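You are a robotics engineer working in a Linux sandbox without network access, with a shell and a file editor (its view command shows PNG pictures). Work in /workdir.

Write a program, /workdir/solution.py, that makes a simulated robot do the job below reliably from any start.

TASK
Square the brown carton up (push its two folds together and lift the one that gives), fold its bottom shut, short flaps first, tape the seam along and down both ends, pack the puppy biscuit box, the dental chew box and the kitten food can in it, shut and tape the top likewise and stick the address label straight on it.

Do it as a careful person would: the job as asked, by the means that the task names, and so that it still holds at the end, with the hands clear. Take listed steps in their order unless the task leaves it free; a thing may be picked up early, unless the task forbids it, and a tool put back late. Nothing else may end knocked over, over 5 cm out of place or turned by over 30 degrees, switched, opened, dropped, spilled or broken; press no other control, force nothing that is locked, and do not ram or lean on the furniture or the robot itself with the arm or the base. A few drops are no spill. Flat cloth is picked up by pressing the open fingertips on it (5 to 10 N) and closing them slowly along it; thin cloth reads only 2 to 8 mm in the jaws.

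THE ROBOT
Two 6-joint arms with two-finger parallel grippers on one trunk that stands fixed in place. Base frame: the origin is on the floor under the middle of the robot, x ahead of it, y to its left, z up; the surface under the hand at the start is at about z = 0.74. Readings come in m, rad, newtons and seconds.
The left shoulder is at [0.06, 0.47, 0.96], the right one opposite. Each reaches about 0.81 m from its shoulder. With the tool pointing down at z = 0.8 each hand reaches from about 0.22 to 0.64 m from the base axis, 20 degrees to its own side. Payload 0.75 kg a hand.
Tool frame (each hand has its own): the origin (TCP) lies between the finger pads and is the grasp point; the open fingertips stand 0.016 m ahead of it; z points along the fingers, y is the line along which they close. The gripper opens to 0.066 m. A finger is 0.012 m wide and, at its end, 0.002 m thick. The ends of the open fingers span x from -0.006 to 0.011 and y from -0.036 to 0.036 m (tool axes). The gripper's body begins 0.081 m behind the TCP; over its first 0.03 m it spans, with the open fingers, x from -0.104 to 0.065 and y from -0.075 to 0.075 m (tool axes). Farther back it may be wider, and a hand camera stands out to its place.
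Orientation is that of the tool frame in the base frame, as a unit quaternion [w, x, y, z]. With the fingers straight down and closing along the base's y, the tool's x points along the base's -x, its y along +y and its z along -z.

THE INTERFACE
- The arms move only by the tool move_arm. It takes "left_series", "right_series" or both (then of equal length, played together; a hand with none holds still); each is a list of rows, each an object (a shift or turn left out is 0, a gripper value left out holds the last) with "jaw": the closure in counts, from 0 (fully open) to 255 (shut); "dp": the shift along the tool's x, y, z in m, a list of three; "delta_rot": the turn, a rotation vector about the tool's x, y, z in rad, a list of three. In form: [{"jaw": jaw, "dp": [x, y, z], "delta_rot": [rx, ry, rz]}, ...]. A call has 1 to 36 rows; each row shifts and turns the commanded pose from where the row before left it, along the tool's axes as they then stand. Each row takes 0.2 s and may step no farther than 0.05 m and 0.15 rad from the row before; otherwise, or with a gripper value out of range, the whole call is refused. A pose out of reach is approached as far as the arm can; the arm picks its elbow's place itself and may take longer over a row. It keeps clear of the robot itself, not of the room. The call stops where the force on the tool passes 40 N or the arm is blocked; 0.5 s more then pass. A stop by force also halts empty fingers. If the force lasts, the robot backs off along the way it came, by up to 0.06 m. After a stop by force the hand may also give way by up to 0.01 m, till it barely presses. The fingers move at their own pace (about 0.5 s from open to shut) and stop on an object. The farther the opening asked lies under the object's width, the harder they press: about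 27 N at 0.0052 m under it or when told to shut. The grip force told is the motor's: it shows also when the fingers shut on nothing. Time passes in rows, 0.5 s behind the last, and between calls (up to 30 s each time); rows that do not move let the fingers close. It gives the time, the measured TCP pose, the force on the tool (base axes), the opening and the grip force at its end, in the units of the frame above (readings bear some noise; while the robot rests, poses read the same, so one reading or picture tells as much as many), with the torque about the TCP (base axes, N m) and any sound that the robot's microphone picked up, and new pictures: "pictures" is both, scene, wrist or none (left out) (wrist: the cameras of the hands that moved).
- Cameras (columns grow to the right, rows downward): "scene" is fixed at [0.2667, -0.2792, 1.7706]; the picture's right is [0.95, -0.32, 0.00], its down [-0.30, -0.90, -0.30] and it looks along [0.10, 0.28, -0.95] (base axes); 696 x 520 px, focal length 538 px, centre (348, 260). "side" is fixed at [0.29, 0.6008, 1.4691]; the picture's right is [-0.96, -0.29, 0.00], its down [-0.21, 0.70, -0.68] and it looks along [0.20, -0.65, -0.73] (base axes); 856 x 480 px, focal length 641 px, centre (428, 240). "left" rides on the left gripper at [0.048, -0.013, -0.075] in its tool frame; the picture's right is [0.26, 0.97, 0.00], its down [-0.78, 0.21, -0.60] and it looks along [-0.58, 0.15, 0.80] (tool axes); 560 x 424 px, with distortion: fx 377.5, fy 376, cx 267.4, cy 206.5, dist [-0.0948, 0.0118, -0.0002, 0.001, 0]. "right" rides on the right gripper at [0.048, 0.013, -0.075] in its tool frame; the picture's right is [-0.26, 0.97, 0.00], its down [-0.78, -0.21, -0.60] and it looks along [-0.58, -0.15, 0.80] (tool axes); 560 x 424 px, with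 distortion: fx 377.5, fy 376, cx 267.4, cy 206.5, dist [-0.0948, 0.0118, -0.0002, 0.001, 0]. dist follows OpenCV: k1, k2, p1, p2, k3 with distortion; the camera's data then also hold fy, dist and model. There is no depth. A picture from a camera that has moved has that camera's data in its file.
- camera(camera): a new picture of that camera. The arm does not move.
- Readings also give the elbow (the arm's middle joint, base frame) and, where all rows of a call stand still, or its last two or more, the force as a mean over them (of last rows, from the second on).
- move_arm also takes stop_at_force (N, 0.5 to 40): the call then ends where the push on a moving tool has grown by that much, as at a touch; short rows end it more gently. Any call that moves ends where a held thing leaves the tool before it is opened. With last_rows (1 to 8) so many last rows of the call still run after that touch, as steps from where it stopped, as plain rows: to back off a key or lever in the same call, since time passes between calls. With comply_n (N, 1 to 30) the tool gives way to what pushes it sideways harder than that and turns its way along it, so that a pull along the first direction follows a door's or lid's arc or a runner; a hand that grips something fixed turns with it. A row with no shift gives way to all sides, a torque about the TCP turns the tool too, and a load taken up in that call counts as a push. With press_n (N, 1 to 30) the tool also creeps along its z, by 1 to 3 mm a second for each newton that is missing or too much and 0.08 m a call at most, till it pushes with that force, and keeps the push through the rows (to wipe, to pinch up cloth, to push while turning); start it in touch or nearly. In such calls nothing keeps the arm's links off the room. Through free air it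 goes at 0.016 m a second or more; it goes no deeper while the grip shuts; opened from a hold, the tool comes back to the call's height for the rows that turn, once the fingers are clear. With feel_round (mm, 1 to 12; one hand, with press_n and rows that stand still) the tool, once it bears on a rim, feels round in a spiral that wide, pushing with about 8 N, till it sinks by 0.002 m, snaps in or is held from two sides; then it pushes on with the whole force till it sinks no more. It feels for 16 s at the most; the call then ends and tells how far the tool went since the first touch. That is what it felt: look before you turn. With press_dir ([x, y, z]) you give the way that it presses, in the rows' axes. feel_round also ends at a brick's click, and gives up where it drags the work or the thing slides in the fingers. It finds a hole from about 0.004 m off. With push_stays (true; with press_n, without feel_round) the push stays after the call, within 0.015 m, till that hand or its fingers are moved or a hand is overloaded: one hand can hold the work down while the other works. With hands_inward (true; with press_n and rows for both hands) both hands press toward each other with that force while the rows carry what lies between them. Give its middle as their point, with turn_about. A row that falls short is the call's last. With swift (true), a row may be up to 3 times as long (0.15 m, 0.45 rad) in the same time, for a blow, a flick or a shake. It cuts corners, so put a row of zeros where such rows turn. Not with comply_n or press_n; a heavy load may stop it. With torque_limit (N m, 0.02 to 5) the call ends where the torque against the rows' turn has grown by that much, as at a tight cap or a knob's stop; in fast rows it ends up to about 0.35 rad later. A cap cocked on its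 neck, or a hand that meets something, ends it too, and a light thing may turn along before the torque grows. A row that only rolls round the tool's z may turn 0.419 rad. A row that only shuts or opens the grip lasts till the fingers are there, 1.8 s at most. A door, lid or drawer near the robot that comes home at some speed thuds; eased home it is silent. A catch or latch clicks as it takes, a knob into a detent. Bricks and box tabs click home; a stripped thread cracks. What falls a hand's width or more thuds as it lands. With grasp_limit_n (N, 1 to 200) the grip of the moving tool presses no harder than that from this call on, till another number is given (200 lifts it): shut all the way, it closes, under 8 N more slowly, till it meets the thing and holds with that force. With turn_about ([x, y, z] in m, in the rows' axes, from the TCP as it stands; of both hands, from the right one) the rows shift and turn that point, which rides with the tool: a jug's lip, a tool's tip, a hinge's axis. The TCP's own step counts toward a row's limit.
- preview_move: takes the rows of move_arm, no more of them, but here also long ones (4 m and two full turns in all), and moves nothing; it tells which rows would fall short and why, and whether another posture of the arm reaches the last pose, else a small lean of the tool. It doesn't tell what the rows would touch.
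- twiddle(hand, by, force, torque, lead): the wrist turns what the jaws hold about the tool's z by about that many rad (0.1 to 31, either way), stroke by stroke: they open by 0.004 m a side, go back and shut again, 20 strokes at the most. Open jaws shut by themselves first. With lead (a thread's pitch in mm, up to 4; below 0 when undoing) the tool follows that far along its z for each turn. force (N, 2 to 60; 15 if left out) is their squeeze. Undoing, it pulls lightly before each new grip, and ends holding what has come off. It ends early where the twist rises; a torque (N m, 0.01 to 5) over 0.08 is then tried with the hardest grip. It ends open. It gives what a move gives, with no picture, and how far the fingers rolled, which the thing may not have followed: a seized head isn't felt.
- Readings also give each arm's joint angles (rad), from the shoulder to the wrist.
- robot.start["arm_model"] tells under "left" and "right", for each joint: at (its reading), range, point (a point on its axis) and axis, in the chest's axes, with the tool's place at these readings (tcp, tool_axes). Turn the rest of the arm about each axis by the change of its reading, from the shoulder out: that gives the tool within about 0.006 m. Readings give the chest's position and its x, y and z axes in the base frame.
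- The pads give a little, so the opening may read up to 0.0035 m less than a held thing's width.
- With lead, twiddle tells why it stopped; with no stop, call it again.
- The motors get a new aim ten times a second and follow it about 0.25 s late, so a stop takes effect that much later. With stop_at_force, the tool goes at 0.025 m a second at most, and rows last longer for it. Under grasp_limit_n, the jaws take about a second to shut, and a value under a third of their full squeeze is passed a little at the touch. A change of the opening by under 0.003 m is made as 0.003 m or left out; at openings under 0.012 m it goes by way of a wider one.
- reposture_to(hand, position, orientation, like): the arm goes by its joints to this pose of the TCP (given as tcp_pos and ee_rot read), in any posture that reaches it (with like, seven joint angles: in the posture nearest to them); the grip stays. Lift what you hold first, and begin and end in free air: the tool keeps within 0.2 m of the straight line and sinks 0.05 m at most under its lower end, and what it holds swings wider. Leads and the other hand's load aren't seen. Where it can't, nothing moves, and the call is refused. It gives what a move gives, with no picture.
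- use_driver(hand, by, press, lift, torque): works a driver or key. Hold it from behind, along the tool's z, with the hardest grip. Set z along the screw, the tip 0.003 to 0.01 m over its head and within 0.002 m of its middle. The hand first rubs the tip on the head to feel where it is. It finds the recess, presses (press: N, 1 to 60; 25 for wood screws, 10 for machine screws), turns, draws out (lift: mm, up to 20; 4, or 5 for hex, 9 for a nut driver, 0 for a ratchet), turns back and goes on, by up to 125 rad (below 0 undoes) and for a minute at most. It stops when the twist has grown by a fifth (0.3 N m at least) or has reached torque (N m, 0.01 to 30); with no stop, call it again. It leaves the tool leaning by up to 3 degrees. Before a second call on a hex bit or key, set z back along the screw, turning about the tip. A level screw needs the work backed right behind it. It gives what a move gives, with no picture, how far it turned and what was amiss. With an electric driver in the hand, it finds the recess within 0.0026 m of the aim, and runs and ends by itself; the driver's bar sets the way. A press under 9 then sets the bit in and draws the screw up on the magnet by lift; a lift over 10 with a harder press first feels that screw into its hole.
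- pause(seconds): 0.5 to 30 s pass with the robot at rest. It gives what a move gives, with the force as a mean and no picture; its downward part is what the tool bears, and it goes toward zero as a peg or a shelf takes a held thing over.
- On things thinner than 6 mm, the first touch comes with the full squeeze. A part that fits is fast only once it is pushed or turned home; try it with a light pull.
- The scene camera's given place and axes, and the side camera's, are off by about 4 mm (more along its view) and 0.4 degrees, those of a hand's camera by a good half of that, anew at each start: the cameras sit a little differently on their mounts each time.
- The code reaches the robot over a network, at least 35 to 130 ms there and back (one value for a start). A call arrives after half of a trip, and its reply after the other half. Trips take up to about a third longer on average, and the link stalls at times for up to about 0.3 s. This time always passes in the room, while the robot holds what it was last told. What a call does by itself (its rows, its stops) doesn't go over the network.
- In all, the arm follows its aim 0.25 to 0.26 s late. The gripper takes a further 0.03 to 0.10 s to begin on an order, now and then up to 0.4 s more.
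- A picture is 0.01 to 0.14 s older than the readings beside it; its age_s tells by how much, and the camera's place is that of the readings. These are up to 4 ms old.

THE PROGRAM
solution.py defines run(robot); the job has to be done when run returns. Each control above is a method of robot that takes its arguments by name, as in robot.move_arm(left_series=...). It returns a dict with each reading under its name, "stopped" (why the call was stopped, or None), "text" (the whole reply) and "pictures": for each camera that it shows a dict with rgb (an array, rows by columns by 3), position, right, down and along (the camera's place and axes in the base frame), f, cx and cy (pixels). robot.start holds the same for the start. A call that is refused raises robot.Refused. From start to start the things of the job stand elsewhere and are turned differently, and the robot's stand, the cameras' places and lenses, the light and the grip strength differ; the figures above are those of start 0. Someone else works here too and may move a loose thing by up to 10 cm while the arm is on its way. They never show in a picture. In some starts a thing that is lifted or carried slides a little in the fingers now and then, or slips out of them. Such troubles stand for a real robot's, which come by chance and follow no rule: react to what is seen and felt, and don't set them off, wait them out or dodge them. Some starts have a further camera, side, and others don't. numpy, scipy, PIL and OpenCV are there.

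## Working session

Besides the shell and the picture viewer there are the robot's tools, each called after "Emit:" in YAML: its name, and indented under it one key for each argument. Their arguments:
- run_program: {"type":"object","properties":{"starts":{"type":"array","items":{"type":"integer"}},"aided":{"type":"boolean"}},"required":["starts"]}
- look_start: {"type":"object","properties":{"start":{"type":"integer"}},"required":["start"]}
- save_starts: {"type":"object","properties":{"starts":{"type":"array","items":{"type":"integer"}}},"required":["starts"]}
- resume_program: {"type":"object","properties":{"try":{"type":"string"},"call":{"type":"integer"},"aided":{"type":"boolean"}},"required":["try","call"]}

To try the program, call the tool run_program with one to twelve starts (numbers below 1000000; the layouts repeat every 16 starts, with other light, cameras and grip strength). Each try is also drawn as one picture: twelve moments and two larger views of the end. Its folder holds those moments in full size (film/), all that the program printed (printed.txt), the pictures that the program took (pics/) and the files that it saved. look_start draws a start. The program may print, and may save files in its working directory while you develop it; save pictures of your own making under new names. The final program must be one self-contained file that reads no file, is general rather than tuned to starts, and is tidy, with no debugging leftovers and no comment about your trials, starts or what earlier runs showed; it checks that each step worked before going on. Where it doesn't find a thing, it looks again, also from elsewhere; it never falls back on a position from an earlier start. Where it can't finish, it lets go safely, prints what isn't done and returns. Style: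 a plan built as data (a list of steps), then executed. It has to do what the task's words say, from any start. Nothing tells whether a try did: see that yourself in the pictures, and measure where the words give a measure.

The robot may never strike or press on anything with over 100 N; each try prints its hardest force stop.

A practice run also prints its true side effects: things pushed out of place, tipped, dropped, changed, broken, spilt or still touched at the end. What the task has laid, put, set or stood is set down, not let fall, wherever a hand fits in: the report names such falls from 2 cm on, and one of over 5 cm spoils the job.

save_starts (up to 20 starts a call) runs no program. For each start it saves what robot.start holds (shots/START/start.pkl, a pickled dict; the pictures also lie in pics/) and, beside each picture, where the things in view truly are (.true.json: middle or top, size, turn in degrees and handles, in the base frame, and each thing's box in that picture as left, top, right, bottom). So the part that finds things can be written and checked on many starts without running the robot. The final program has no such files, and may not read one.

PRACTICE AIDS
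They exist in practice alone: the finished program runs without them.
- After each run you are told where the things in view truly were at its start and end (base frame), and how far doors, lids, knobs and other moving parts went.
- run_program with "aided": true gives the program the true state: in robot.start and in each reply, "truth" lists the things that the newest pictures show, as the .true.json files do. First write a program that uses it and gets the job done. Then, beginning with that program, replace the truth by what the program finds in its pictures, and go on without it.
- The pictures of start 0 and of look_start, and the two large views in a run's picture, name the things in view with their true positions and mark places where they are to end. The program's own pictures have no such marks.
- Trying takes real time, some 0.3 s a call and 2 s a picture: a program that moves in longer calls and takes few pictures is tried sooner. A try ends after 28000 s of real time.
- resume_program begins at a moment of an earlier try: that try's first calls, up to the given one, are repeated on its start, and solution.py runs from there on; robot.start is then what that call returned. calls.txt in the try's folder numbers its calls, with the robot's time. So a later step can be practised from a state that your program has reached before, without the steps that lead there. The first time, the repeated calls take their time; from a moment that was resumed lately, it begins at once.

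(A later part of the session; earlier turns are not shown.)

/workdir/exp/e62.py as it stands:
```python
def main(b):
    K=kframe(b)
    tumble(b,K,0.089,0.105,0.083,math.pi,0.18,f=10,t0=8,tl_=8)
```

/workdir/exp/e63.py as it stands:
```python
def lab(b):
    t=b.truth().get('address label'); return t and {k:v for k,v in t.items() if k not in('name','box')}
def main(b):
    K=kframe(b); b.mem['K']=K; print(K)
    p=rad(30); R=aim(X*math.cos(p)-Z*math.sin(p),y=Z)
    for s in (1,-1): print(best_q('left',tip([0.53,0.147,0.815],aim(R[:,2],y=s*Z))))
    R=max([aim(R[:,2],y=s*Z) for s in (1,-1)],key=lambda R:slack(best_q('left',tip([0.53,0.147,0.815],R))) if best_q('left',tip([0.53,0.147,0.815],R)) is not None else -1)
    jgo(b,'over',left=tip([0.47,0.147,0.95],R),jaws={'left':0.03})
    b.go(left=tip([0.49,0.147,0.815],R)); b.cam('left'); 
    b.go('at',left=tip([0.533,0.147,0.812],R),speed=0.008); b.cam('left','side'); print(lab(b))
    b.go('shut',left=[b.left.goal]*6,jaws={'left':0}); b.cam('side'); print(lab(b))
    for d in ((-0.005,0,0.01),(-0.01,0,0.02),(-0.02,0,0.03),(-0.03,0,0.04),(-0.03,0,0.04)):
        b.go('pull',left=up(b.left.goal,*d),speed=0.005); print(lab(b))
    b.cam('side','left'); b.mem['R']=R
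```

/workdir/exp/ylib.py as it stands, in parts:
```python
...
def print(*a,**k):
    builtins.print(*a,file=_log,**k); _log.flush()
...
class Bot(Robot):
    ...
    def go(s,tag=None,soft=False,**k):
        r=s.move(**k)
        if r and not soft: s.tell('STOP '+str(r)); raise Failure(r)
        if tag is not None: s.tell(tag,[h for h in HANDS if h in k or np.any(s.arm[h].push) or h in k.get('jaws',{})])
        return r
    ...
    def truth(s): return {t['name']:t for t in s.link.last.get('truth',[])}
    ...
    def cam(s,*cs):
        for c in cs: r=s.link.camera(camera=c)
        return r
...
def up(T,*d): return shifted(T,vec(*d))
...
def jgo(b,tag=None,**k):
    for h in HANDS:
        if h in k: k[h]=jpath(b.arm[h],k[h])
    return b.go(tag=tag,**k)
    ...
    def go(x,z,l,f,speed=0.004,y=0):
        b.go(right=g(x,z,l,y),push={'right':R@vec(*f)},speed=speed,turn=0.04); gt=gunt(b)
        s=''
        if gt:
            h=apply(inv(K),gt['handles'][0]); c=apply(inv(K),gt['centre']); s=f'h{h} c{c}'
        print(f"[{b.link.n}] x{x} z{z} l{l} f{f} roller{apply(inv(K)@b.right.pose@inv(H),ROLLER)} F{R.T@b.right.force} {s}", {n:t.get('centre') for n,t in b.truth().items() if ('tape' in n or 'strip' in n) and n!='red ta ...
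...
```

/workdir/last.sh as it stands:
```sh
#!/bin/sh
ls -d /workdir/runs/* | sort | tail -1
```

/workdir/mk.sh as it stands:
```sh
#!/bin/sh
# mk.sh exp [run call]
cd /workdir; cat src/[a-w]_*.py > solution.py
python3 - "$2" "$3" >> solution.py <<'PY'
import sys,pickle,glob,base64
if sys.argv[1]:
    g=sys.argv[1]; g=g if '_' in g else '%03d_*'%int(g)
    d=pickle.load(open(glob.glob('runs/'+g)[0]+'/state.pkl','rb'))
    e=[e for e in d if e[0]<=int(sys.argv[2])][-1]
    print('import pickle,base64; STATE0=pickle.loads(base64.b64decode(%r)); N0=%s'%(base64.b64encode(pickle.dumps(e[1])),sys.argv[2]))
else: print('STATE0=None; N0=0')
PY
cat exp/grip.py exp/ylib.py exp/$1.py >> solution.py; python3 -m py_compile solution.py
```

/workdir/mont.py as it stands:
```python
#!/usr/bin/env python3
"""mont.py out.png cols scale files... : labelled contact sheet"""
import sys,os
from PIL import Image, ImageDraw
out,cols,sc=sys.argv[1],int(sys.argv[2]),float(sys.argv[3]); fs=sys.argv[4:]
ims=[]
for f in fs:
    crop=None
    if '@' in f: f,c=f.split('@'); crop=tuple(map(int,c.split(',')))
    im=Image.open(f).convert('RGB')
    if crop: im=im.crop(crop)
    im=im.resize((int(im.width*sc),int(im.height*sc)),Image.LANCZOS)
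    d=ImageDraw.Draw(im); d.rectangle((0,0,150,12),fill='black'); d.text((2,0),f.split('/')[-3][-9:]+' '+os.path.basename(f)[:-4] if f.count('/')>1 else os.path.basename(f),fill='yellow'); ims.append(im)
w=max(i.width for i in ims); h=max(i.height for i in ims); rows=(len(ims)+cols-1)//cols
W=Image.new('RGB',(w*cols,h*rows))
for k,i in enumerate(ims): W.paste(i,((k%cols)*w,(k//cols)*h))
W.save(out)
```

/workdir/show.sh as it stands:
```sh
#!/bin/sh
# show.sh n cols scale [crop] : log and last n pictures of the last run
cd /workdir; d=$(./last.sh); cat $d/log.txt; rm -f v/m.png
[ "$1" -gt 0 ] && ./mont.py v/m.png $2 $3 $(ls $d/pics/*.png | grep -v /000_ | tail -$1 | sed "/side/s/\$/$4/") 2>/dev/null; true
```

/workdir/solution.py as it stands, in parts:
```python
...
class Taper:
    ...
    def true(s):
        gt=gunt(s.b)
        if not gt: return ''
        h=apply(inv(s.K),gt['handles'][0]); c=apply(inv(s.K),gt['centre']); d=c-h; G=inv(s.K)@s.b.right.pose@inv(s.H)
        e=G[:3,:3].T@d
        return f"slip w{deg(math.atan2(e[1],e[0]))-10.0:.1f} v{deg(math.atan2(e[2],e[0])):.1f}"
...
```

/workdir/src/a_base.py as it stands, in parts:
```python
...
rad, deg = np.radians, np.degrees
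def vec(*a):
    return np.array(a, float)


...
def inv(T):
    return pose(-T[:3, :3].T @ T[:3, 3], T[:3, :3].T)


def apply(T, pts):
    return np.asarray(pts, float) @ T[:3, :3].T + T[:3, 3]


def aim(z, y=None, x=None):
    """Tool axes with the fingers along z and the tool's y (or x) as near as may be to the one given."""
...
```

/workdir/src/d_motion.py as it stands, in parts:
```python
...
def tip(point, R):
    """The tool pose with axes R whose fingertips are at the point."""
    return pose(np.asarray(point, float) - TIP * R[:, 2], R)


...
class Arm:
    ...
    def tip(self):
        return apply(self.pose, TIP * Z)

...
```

View /workdir/v/m.png

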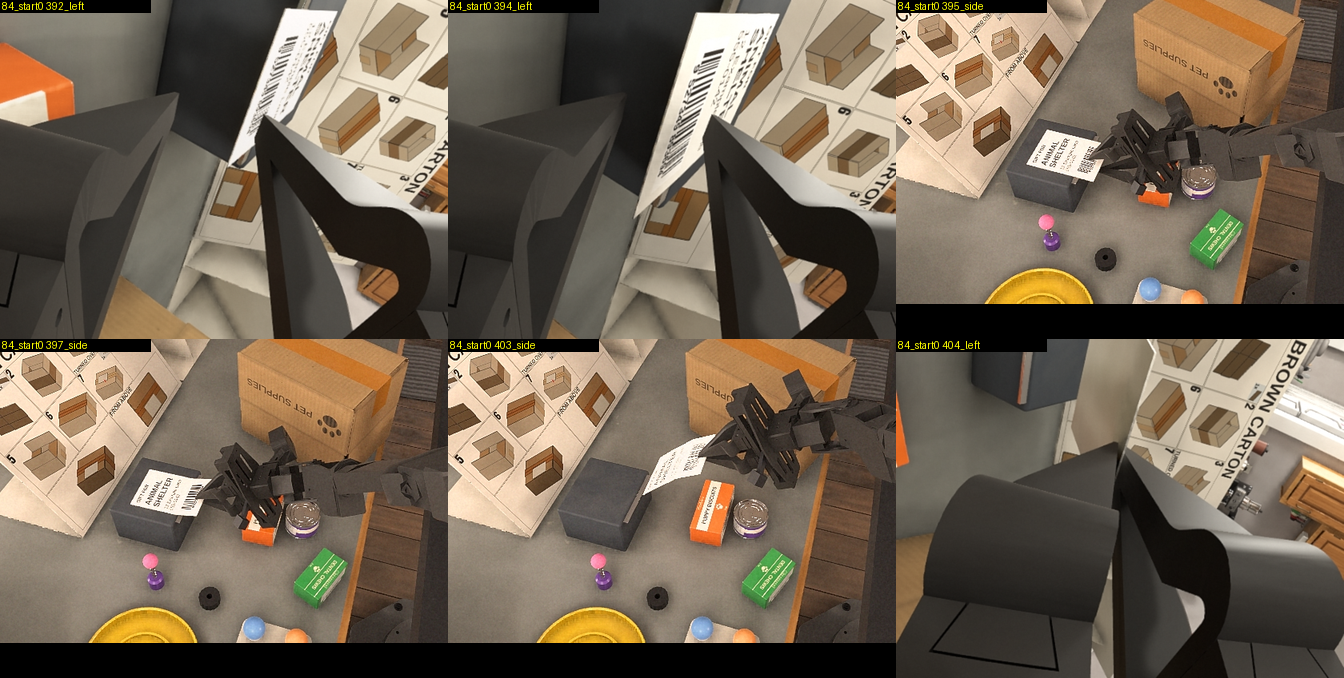

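```bash
cd /workdir; cat > exp/e64.py <<'E'
def lab(b):
    t=b.truth().get('address label'); K=b.mem['K']
    return t and (apply(inv(K),t['centre']),t['yaw'],t['tilt'],t['foot_top_z'],[k for k in t if k not in('name','box','centre','size','yaw','tilt','foot_top_z')])
def main(b):
    K=b.mem['K']; top=0.189; y=0.045
    def L(x,z,p=30): p=rad(p); return K@tip([x,y,top+z],aim(X*math.cos(p)-Z*math.sin(p),y=np.sign(b.mem['R'][2,1])*Z))
    b.go(left=up(b.left.goal,-0.04,0,0.1))
    jgo(b,'over',left=L(-0.04,0.11)); print(lab(b))
    for x,z,p in ((-0.04,0.09,30),(-0.04,0.07,30),(-0.04,0.06,30),(-0.045,0.04,30),(-0.047,0.025,30),(-0.047,0.015,32)):
        b.go(left=L(x,z,p),speed=0.005); print(x,z,lab(b))
    b.cam('side')
    def R(x,z,yy=0): return K@tip([x,y+yy,top+z],aim(vec(-0.2,0.3,-1),x=-Y))
    jgo(b,right=R(0.04,0.06),jaws={'right':0.0}); b.go(right=R(0.04,0.002),speed=0.006); b.go('press',push={'right':-6*Z}); print(lab(b))
    b.go(right=R(0.02,0.002),speed=0.005); print(lab(b)); b.cam('side')
    b.go('open',left=[b.left.goal]*4,jaws={'left':0.008},soft=True); print(lab(b))
    b.go('back',left=L(-0.08,0.025,32),speed=0.004,soft=True); print(lab(b)); b.cam('side')
    b.go('back',left=L(-0.16,0.08,32),soft=True); print(lab(b))
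    b.go('rub',right=R(-0.05,0.002),speed=0.006); print(lab(b))
    b.go('up',right=R(-0.05,0.06),push={'right':0*Z},speed=0.006); print(lab(b)); b.go(right=R(0,0.1,-0.2)); b.cam('side')
E
./mk.sh e64 84 329; tail -3 runs/084_start0/calls.txt
```

```text
328 768.5 s move_arm
329 768.6 s camera
330 768.7 s camera
```

Emit:
resume_program:
  try: "runs/084_start0"
  call: 330
  aided: true

```text
start 0: the program crashed; ended at 771 s after 1 calls; force stops 0; side effects: wj label is still touched; picture: runs/085_start0/film.png
truly, at the start (base frame, m): brown carton middle [0.46, -0.113, 0.742], turned -90.0 degrees; puppy biscuit box middle [0.445, 0.137, 0.759], turned -86.0 degrees; brown carton inside top [0.415, -0.113, 0.828], turned -90.0 degrees; dental chew box middle [0.316, 0.192, 0.756], turned 68.0 degrees; kitten food can middle [0.369, 0.095, 0.759], turned -88.0 degrees; address label middle [0.575, 0.147, 0.815], turned -90.0 degrees; brown carton left bottom flap middle [0.37, -0.077, 0.749], turned to 0.0 degrees (shut 90.0, open 0.0); brown carton front bottom flap middle [0.366, -0.113, 0.742], turned to 0.0 degrees (shut 90.0, open 0.0); brown carton left wall middle [0.46, -0.077, 0.749], turned to 2.0 degrees (shut 90.0, open 0.0); orange ball middle [0.327, 0.301, 0.762], turned -90.0 degrees; brown carton back bottom flap middle [0.366, -0.282, 0.752], turned to 0.0 degrees (shut 90.0, open 0.0); blue ball middle [0.389, 0.301, 0.762], turned -90.0 degrees; brown carton back wall middle [0.46, -0.282, 0.752], turned to 178.0 degrees (shut 90.0, open 0.0); brown carton left top flap middle [0.55, -0.077, 0.749], turned to 0.0 degrees (shut 90.0, open 0.0); brown carton front top flap middle [0.554, -0.113, 0.742], turned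 to 0.0 degrees (shut 90.0, open 0.0); thumb nut middle [0.47, 0.27, 0.747], turned -90.0 degrees
truly, at the end (base frame, m): brown carton middle [0.367, -0.215, 0.876], turned -22.0 degrees; puppy biscuit box middle [0.434, 0.099, 0.759], turned -87.0 degrees; brown carton inside top [0.4, -0.134, 0.921], turned -22.0 degrees; dental chew box middle [0.316, 0.192, 0.756], turned 68.0 degrees; kitten food can middle [0.369, 0.095, 0.759], turned -88.0 degrees; address label middle [0.432, 0.152, 1.027], turned -88.0 degrees; red tape gun middle [0.478, -0.519, 0.769], turned 4.0 degrees; brown carton back wall middle [0.434, -0.054, 0.876], turned to 90.1 degrees (shut 90.0, open 0.0); brown carton back bottom flap middle [0.417, -0.094, 0.927], turned to 90.3 degrees (shut 90.0, open 0.0); brown carton left bottom flap middle [0.328, -0.104, 0.923], turned to 90.0 degrees (shut 90.0, open 0.0); brown carton left wall middle [0.288, -0.088, 0.876], turned to 89.9 degrees (shut 90.0, open 0.0); blue ball middle [0.389, 0.301, 0.762], turned -90.0 degrees; orange ball middle [0.327, 0.301, 0.762], turned -90.0 degrees; thumb nut middle [0.47, 0.27, 0.747], turned -90.0 degrees; brown carton back top flap middle [0.433, -0.055, 0.783], turned to 1.1 degrees (shut 90.0, open 0.0); brown carton front bottom flap middle [0.383, -0.175, 0.927], turned to 90.1 degrees (shut 90.0, open 0.0)
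truly, parts that move: brown carton left bottom flap turns from 90 (shut) to 0 (open) degrees: 0 at the start, 0 to 90 on the way, 90 at the end; brown carton front bottom flap turns from 90 (shut) to 0 (open) degrees: 0 at the start, 0 to 90.1 on the way, 90.1 at the end; brown carton left wall turns from 90 (shut) to 0 (open) degrees: 2 at the start, 2 to 89.9 on the way, 89.9 at the end; brown carton back bottom flap turns from 90 (shut) to 0 (open) degrees: 0 at the start, 0 to 90.3 on the way, 90.3 at the end; brown carton back wall turns from 90 (shut) to 0 (open) degrees: 178 at the start, 90.1 to 178 on the way, 90.1 at the end; brown carton left top flap turns from 90 (shut) to 0 (open) degrees: 0 at the start, 0 to 0 on the way, -0 at the end; brown carton front top flap turns from 90 (shut) to 0 (open) degrees: 0 at the start, 0 to 0 on the way, 0 at the end; brown carton right bottom flap turns from 90 (shut) to 0 (open) degrees: 90 at the start, 90 to 90 on the way, 90 at the end
Traceback (most recent call last):
  File "solution.py", line 434, in run
    try: main(Bot(robot))
         ~~~~^^^^^^^^^^^^
  File "solution.py", line 629, in main
    jgo(b,'over',left=L(-0.04,0.11)); print(lab(b))
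                      ~^^^^^^^^^^^^
  File "solution.py", line 627, in L
    def L(x,z,p=30): p=rad(p); return K@tip([x,y,top+z],aim(X*math.cos(p)-Z*math.sin(p),y=np.sign(b.mem['R'][2,1])*Z))
                                                                                                  ~~~~~^^^^^
KeyError: 'R'
```

```bash
cd /workdir; ./show.sh 4 2 1.2 @380,0,856,300
```

```text
(no output)
```

View /workdir/v/m.png

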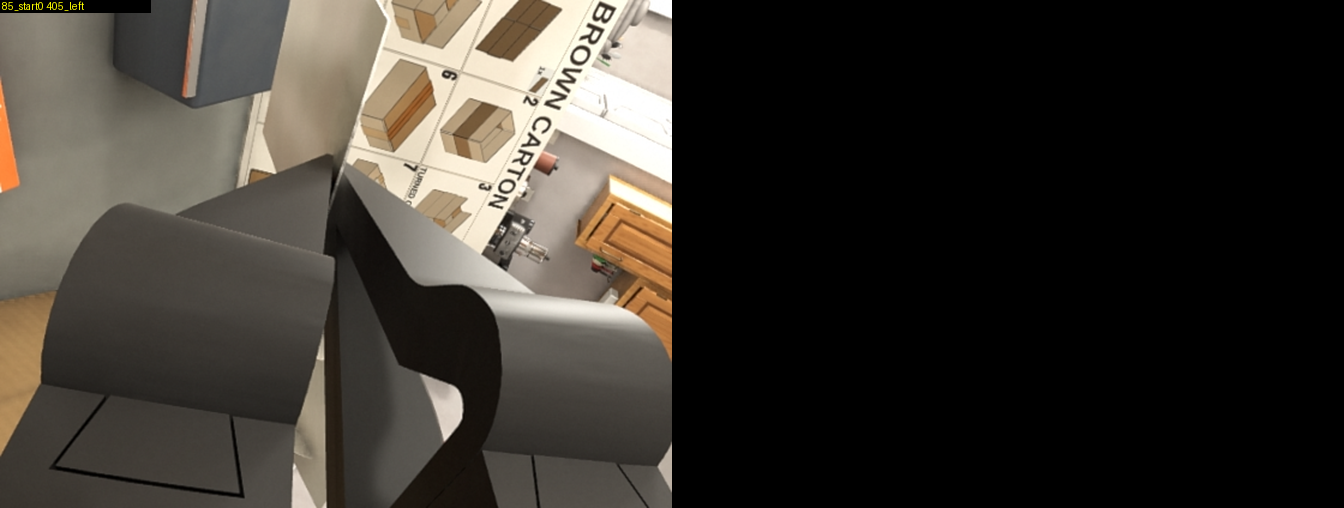

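```bash
cd /workdir; sed -i "s/    K=b.mem\['K'\]; top=0.189; y=0.045/    K=b.mem['K']; top=0.189; y=0.045; b.mem['R']=b.left.goal[:3,:3]/" exp/e64.py; ./mk.sh e64 84 329
```

```text
(no output)
```

Emit:
resume_program:
  try: "runs/084_start0"
  call: 330
  aided: true

```text
start 0: the program ran to its end; ended at 812 s after 23 calls; force stops 0; side effects: none; picture: runs/086_start0/film.png
truly, at the start (base frame, m): brown carton middle [0.46, -0.113, 0.742], turned -90.0 degrees; puppy biscuit box middle [0.445, 0.137, 0.759], turned -86.0 degrees; brown carton inside top [0.415, -0.113, 0.828], turned -90.0 degrees; dental chew box middle [0.316, 0.192, 0.756], turned 68.0 degrees; kitten food can middle [0.369, 0.095, 0.759], turned -88.0 degrees; address label middle [0.575, 0.147, 0.815], turned -90.0 degrees; brown carton left bottom flap middle [0.37, -0.077, 0.749], turned to 0.0 degrees (shut 90.0, open 0.0); brown carton front bottom flap middle [0.366, -0.113, 0.742], turned to 0.0 degrees (shut 90.0, open 0.0); brown carton left wall middle [0.46, -0.077, 0.749], turned to 2.0 degrees (shut 90.0, open 0.0); orange ball middle [0.327, 0.301, 0.762], turned -90.0 degrees; brown carton back bottom flap middle [0.366, -0.282, 0.752], turned to 0.0 degrees (shut 90.0, open 0.0); blue ball middle [0.389, 0.301, 0.762], turned -90.0 degrees; brown carton back wall middle [0.46, -0.282, 0.752], turned to 178.0 degrees (shut 90.0, open 0.0); brown carton left top flap middle [0.55, -0.077, 0.749], turned to 0.0 degrees (shut 90.0, open 0.0); brown carton front top flap middle [0.554, -0.113, 0.742], turned to 0.0 degrees (shut 90.0, open 0.0); thumb nut middle [0.47, 0.27, 0.747], turned -90.0 degrees
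truly, at the end (base frame, m): brown carton middle [0.306, -0.192, 0.876], turned -21.0 degrees; puppy biscuit box middle [0.434, 0.099, 0.759], turned -87.0 degrees; brown carton inside top [0.338, -0.111, 0.921], turned -21.0 degrees; dental chew box middle [0.316, 0.192, 0.756], turned 68.0 degrees; kitten food can middle [0.369, 0.095, 0.759], turned -88.0 degrees; address label middle [0.347, -0.061, 0.929], turned -109.0 degrees; brown carton left bottom flap middle [0.264, -0.082, 0.923], turned to 89.9 degrees (shut 90.0, open 0.0); brown carton back bottom flap middle [0.353, -0.07, 0.927], turned to 90.2 degrees (shut 90.0, open 0.0); brown carton left wall middle [0.224, -0.067, 0.876], turned to 89.9 degrees (shut 90.0, open 0.0); brown carton front bottom flap middle [0.322, -0.151, 0.927], turned to 90.1 degrees (shut 90.0, open 0.0); brown carton back wall middle [0.369, -0.029, 0.876], turned to 90.1 degrees (shut 90.0, open 0.0); brown carton right bottom flap middle [0.411, -0.139, 0.923], turned to 89.9 degrees (shut 90.0, open 0.0); brown carton left top flap middle [0.224, -0.067, 0.787], turned to -0.0 degrees (shut 90.0, open 0.0); brown carton right wall middle [0.451, -0.154, 0.876], turned to 89.9 degrees (shut 90.0, open 0.0); brown carton back top flap middle [0.369, -0.03, 0.783], turned to 0.4 degrees (shut 90.0, open 0.0); brown carton front top flap middle [0.307, -0.191, 0.783], turned to 0.6 degrees (shut 90.0, open 0.0)
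truly, parts that move: brown carton left bottom flap turns from 90 (shut) to 0 (open) degrees: 0 at the start, 0 to 90 on the way, 89.9 at the end; brown carton front bottom flap turns from 90 (shut) to 0 (open) degrees: 0 at the start, 0 to 90.1 on the way, 90.1 at the end; brown carton left wall turns from 90 (shut) to 0 (open) degrees: 2 at the start, 2 to 89.9 on the way, 89.9 at the end; brown carton back bottom flap turns from 90 (shut) to 0 (open) degrees: 0 at the start, 0 to 90.3 on the way, 90.2 at the end; brown carton back wall turns from 90 (shut) to 0 (open) degrees: 178 at the start, 90.1 to 178 on the way, 90.1 at the end; brown carton left top flap turns from 90 (shut) to 0 (open) degrees: 0 at the start, 0 to 0 on the way, -0 at the end; brown carton front top flap turns from 90 (shut) to 0 (open) degrees: 0 at the start, 0 to 0.6 on the way, 0.6 at the end; brown carton back top flap turns from 90 (shut) to 0 (open) degrees: 1.1 at the start, 0.4 to 1.1 on the way, 0.4 at the end
```

```bash
cd /workdir; ./show.sh 4 2 1.2 @380,0,856,300
```

```text
[331] over t=773.8 C[0.367, -0.215, 0.876] yaw-22.0 tilt90 bbf=90.3 bw=90.1 fbf=90.1 lbf=90.0 lw=89.9 rbf=90.0 rw=89.9 
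      l tip[ 0.378 -0.08   1.039] e[-2. -2.  0.] r[ 0.1  0.1 -0.1] F[-0.9  3.7 -0.3] w0.0
(array([-0.01 ,  0.048,  0.27 ]), -111.0, 43, [0.973, 1.047], [])
-0.04 0.09 (array([-0.01 ,  0.047,  0.25 ]), -111.0, 44, [0.953, 1.028], [])
-0.04 0.07 (array([-0.011,  0.048,  0.231]), -111.0, 44, [0.934, 1.008], [])
-0.04 0.06 (array([-0.009,  0.047,  0.223]), -111.0, 40, [0.929, 0.998], [])
-0.045 0.04 (array([-0.005,  0.05 ,  0.213]), -111.0, 26, [0.929, 0.977], [])
-0.047 0.025 (array([-0.006,  0.05 ,  0.205]), -111.0, 16, [0.929, 0.962], [])
-0.047 0.015 (array([-0.006,  0.049,  0.201]), -111.0, 2, [0.929, 0.953], [])
[342] press t=796.5 C[0.368, -0.216, 0.876] yaw-23.0 tilt90 bbf=90.2 bw=90.1 fbf=90.1 lbf=90.0 lw=89.9 rbf=90.0 rw=89.9 
      r tip[ 0.453 -0.11   0.933] e[-1. -2.  2.] r[0.1 0.1 0.2] F[-0.1 -1.4  9.5] w0.0
(array([-0.004,  0.049,  0.2  ]), -111.0, 4, [0.929, 0.952], [])
(array([-0.006,  0.047,  0.2  ]), -111.0, 1, [0.929, 0.95], [])
[345] open t=799.7 C[0.366, -0.216, 0.876] yaw-23.0 tilt90 bbf=90.2 bw=90.1 fbf=90.1 lbf=90.0 lw=89.9 rbf=90.0 rw=89.9 
      l tip[ 0.373 -0.077  0.943] e[-1. -2. -1.] r[-0.1  0.3 -0.3] F[-0.4  0.8  0.7] w0.0082
      r tip[ 0.44  -0.108  0.933] e[ 4. -8.  2.] r[-0.3 -0.1 -0.6] F[5.6 0.5 4.1] w0.0
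(array([-0.006,  0.048,  0.199]), -111.0, 0, [0.929, 0.948], [])
[346] back t=802.1 C[0.366, -0.216, 0.876] yaw-23.0 tilt90 bbf=90.2 bw=90.1 fbf=90.1 lbf=90.0 lw=89.9 rbf=90.0 rw=89.9 
      l tip[ 0.345 -0.064  0.959] e[ 1. -1.  5.] r[-0.2  0.1 -0.3] F[ 2.1 -5.2  0.1] w0.0082
      r tip[ 0.439 -0.108  0.933] e[ 3. -7.  2.] r[-0.3 -0.1 -0.5] F[5.2 0.5 3.3] w0.0
(array([-0.009,  0.047,  0.189]), -111.0, 0, [0.929, 0.929], [])
[348] back t=803.7 C[0.366, -0.216, 0.876] yaw-23.0 tilt90 bbf=90.2 bw=90.1 fbf=90.1 lbf=90.0 lw=89.9 rbf=90.0 rw=89.9 
      l tip[ 0.27  -0.032  1.013] e[ 0. -0.  4.] r[-0.2 -0.1 -0.2] F[-0.3 -4.2 -0.9] w0.0082
      r tip[ 0.439 -0.108  0.933] e[ 3. -7.  2.] r[-0.3 -0.1 -0.5] F[4.6 1.1 2.7] w0.0
(array([-0.009,  0.047,  0.189]), -111.0, 0, [0.929, 0.929], [])
[349] rub t=806.7 C[0.307, -0.191, 0.876] yaw-21.0 tilt90 bbf=90.2 bw=90.1 fbf=90.1 lbf=89.9 lw=89.9 rbf=89.9 rw=89.9 
      r tip[ 0.376 -0.08   0.933] e[ 4. -6.  2.] r[-0.  -0.3 -0.4] F[4.7 3.  3.4] w0.0
(array([-0.078,  0.047,  0.189]), -109.0, 0, [0.929, 0.929], [])
[350] up t=809.4 C[0.306, -0.192, 0.876] yaw-21.0 tilt90 bbf=90.2 bw=90.1 fbf=90.1 lbf=89.9 lw=89.9 rbf=89.9 rw=89.9 
      r tip[ 0.369 -0.075  0.993] e[-3. -1.  4.] r[ 0.1 -0.2  0.2] F[ 0.   0.2 -1.6] w0.0
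(array([-0.078,  0.047,  0.189]), -109.0, 0, [0.929, 0.929], [])
```

View /workdir/v/m.png

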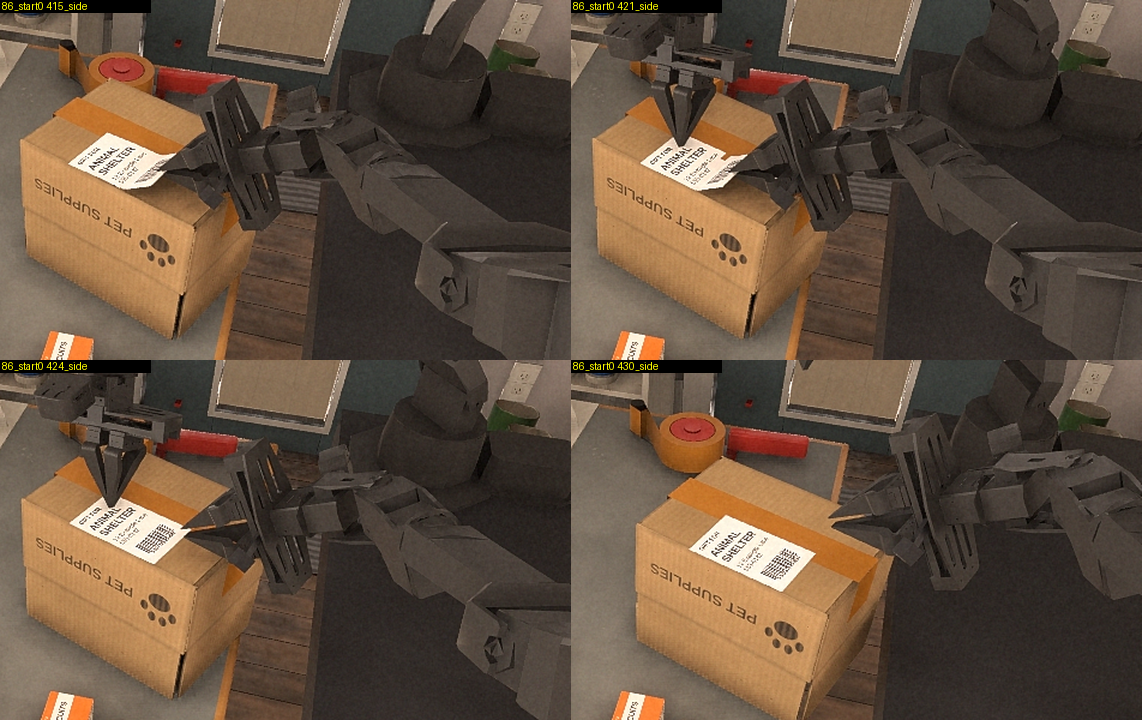

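```bash
cd /workdir; for r in 086_start0 084_start0 083_start0 021_start0 021_start6 019_start0 019_start1 036_start0; do echo $r $(stat -c '%w %y' runs/$r/solution.py runs/$r/film.png runs/$r/log.txt 2>/dev/null | awk '{print substr($2,1,8)"/"substr($5,1,8)}') $(tail -1 runs/$r/calls.txt); done; stat -c '%y' solution.py exp/e63.py exp/e62.py; nproc; python3 - <<'E'
import json,glob
T={}
for f in glob.glob('shots/*/pics/*.true.json'):
    for t in json.load(open(f))['things']: T.setdefault(t['name'],t)
for n,t in sorted(T.items()): print(n,t.get('size'),t.get('centre',t.get('top')),t.get('foot_top_z'))
E
ls runs/074_start0/pics | tail -4; ./mont.py v/m.png 3 0.8 $(ls runs/074_start0/pics/*right.png | tail -2) $(ls runs/074_start0/pics/*side.png | tail -1)@300,0,856,424
```

```text
086_start0 06:44:28/06:44:28 06:45:57/00:00:00 06:44:29/06:45:30 353 811.9 s camera
084_start0 06:38:28/06:38:28 06:39:37/00:00:00 06:38:29/06:39:01 330 768.7 s camera
083_start0 06:04:32/06:04:32 06:05:47/00:00:00 06:04:33/06:05:11 325 774.4 s camera
021_start0 01:14:46/01:14:46 01:18:41/00:00:00 01:14:47/01:18:25 90 281.9 s move_arm
021_start6 01:14:47/01:14:47 01:18:56/00:00:00 01:14:47/01:18:42 90 281.6 s move_arm
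019_start0 01:06:17/01:06:17 01:08:02/00:00:00 01:06:18/01:07:32 104 119.1 s move_arm
019_start1 01:06:18/01:06:18 01:07:59/00:00:00 01:06:18/01:07:31 104 116.3 s move_arm
036_start0 02:18:14/02:18:14 02:20:16/00:00:00 02:18:15/02:20:08 35 94.5 s camera
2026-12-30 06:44:09.987881395 +0000
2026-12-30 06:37:45.931867358 +0000
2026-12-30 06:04:10.791793706 +0000
2
address label [0.076, 0.114, 0.0] [0.544, 0.124, 0.815] [0.814, 0.816]
ball stand [0.104, 0.104, 0.008] [0.308, 0.283, 0.744] [0.74, 0.748]
blue ball [0.032, 0.032, 0.032] [0.339, 0.251, 0.762] [0.746, 0.778]
brown carton [0.24, 0.101, 0.004] [0.373, -0.189, 0.742] [0.74, 0.743]
brown carton back bottom flap None [0.398, -0.33, 0.752] None
brown carton back top flap None [0.501, -0.321, 0.752] None
brown carton back wall None [0.487, -0.3, 0.752] None
brown carton front bottom flap None [0.279, -0.193, 0.742] None
brown carton front top flap None [0.522, -0.109, 0.742] None
brown carton inside [0.228, 0.158] [0.328, -0.191, 0.828] None
brown carton left bottom flap None [0.281, -0.158, 0.749] None
brown carton left top flap None [0.507, -0.077, 0.749] None
brown carton left wall None [0.371, -0.154, 0.749] None
brown carton right bottom flap None [0.413, -0.362, 0.745] None
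brown carton right wall None [0.365, -0.377, 0.745] None
dental chew box [0.08, 0.045, 0.032] [0.319, 0.175, 0.756] [0.74, 0.772]
green ball [0.032, 0.032, 0.032] [0.327, 0.363, 0.762] [0.746, 0.778]
kitten food can [0.056, 0.056, 0.038] [0.293, 0.07, 0.759] [0.74, 0.778]
label feeder [0.12, 0.118, 0.075] [0.57, 0.121, 0.777] [0.74, 0.815]
orange ball [0.032, 0.032, 0.032] [0.277, 0.251, 0.762] [0.746, 0.778]
pompom teaser [0.024, 0.024, 0.077] [0.51, 0.217, 0.778] [0.74, 0.817]
puppy biscuit box [0.105, 0.052, 0.038] [0.408, 0.07, 0.759] [0.74, 0.778]
thumb nut [0.032, 0.032, 0.014] [0.42, 0.221, 0.747] [0.74, 0.754]
yellow ball [0.032, 0.032, 0.032] [0.339, 0.313, 0.762] [0.746, 0.778]
297_scene.json
297_scene.png
298_right.json
298_right.png
```

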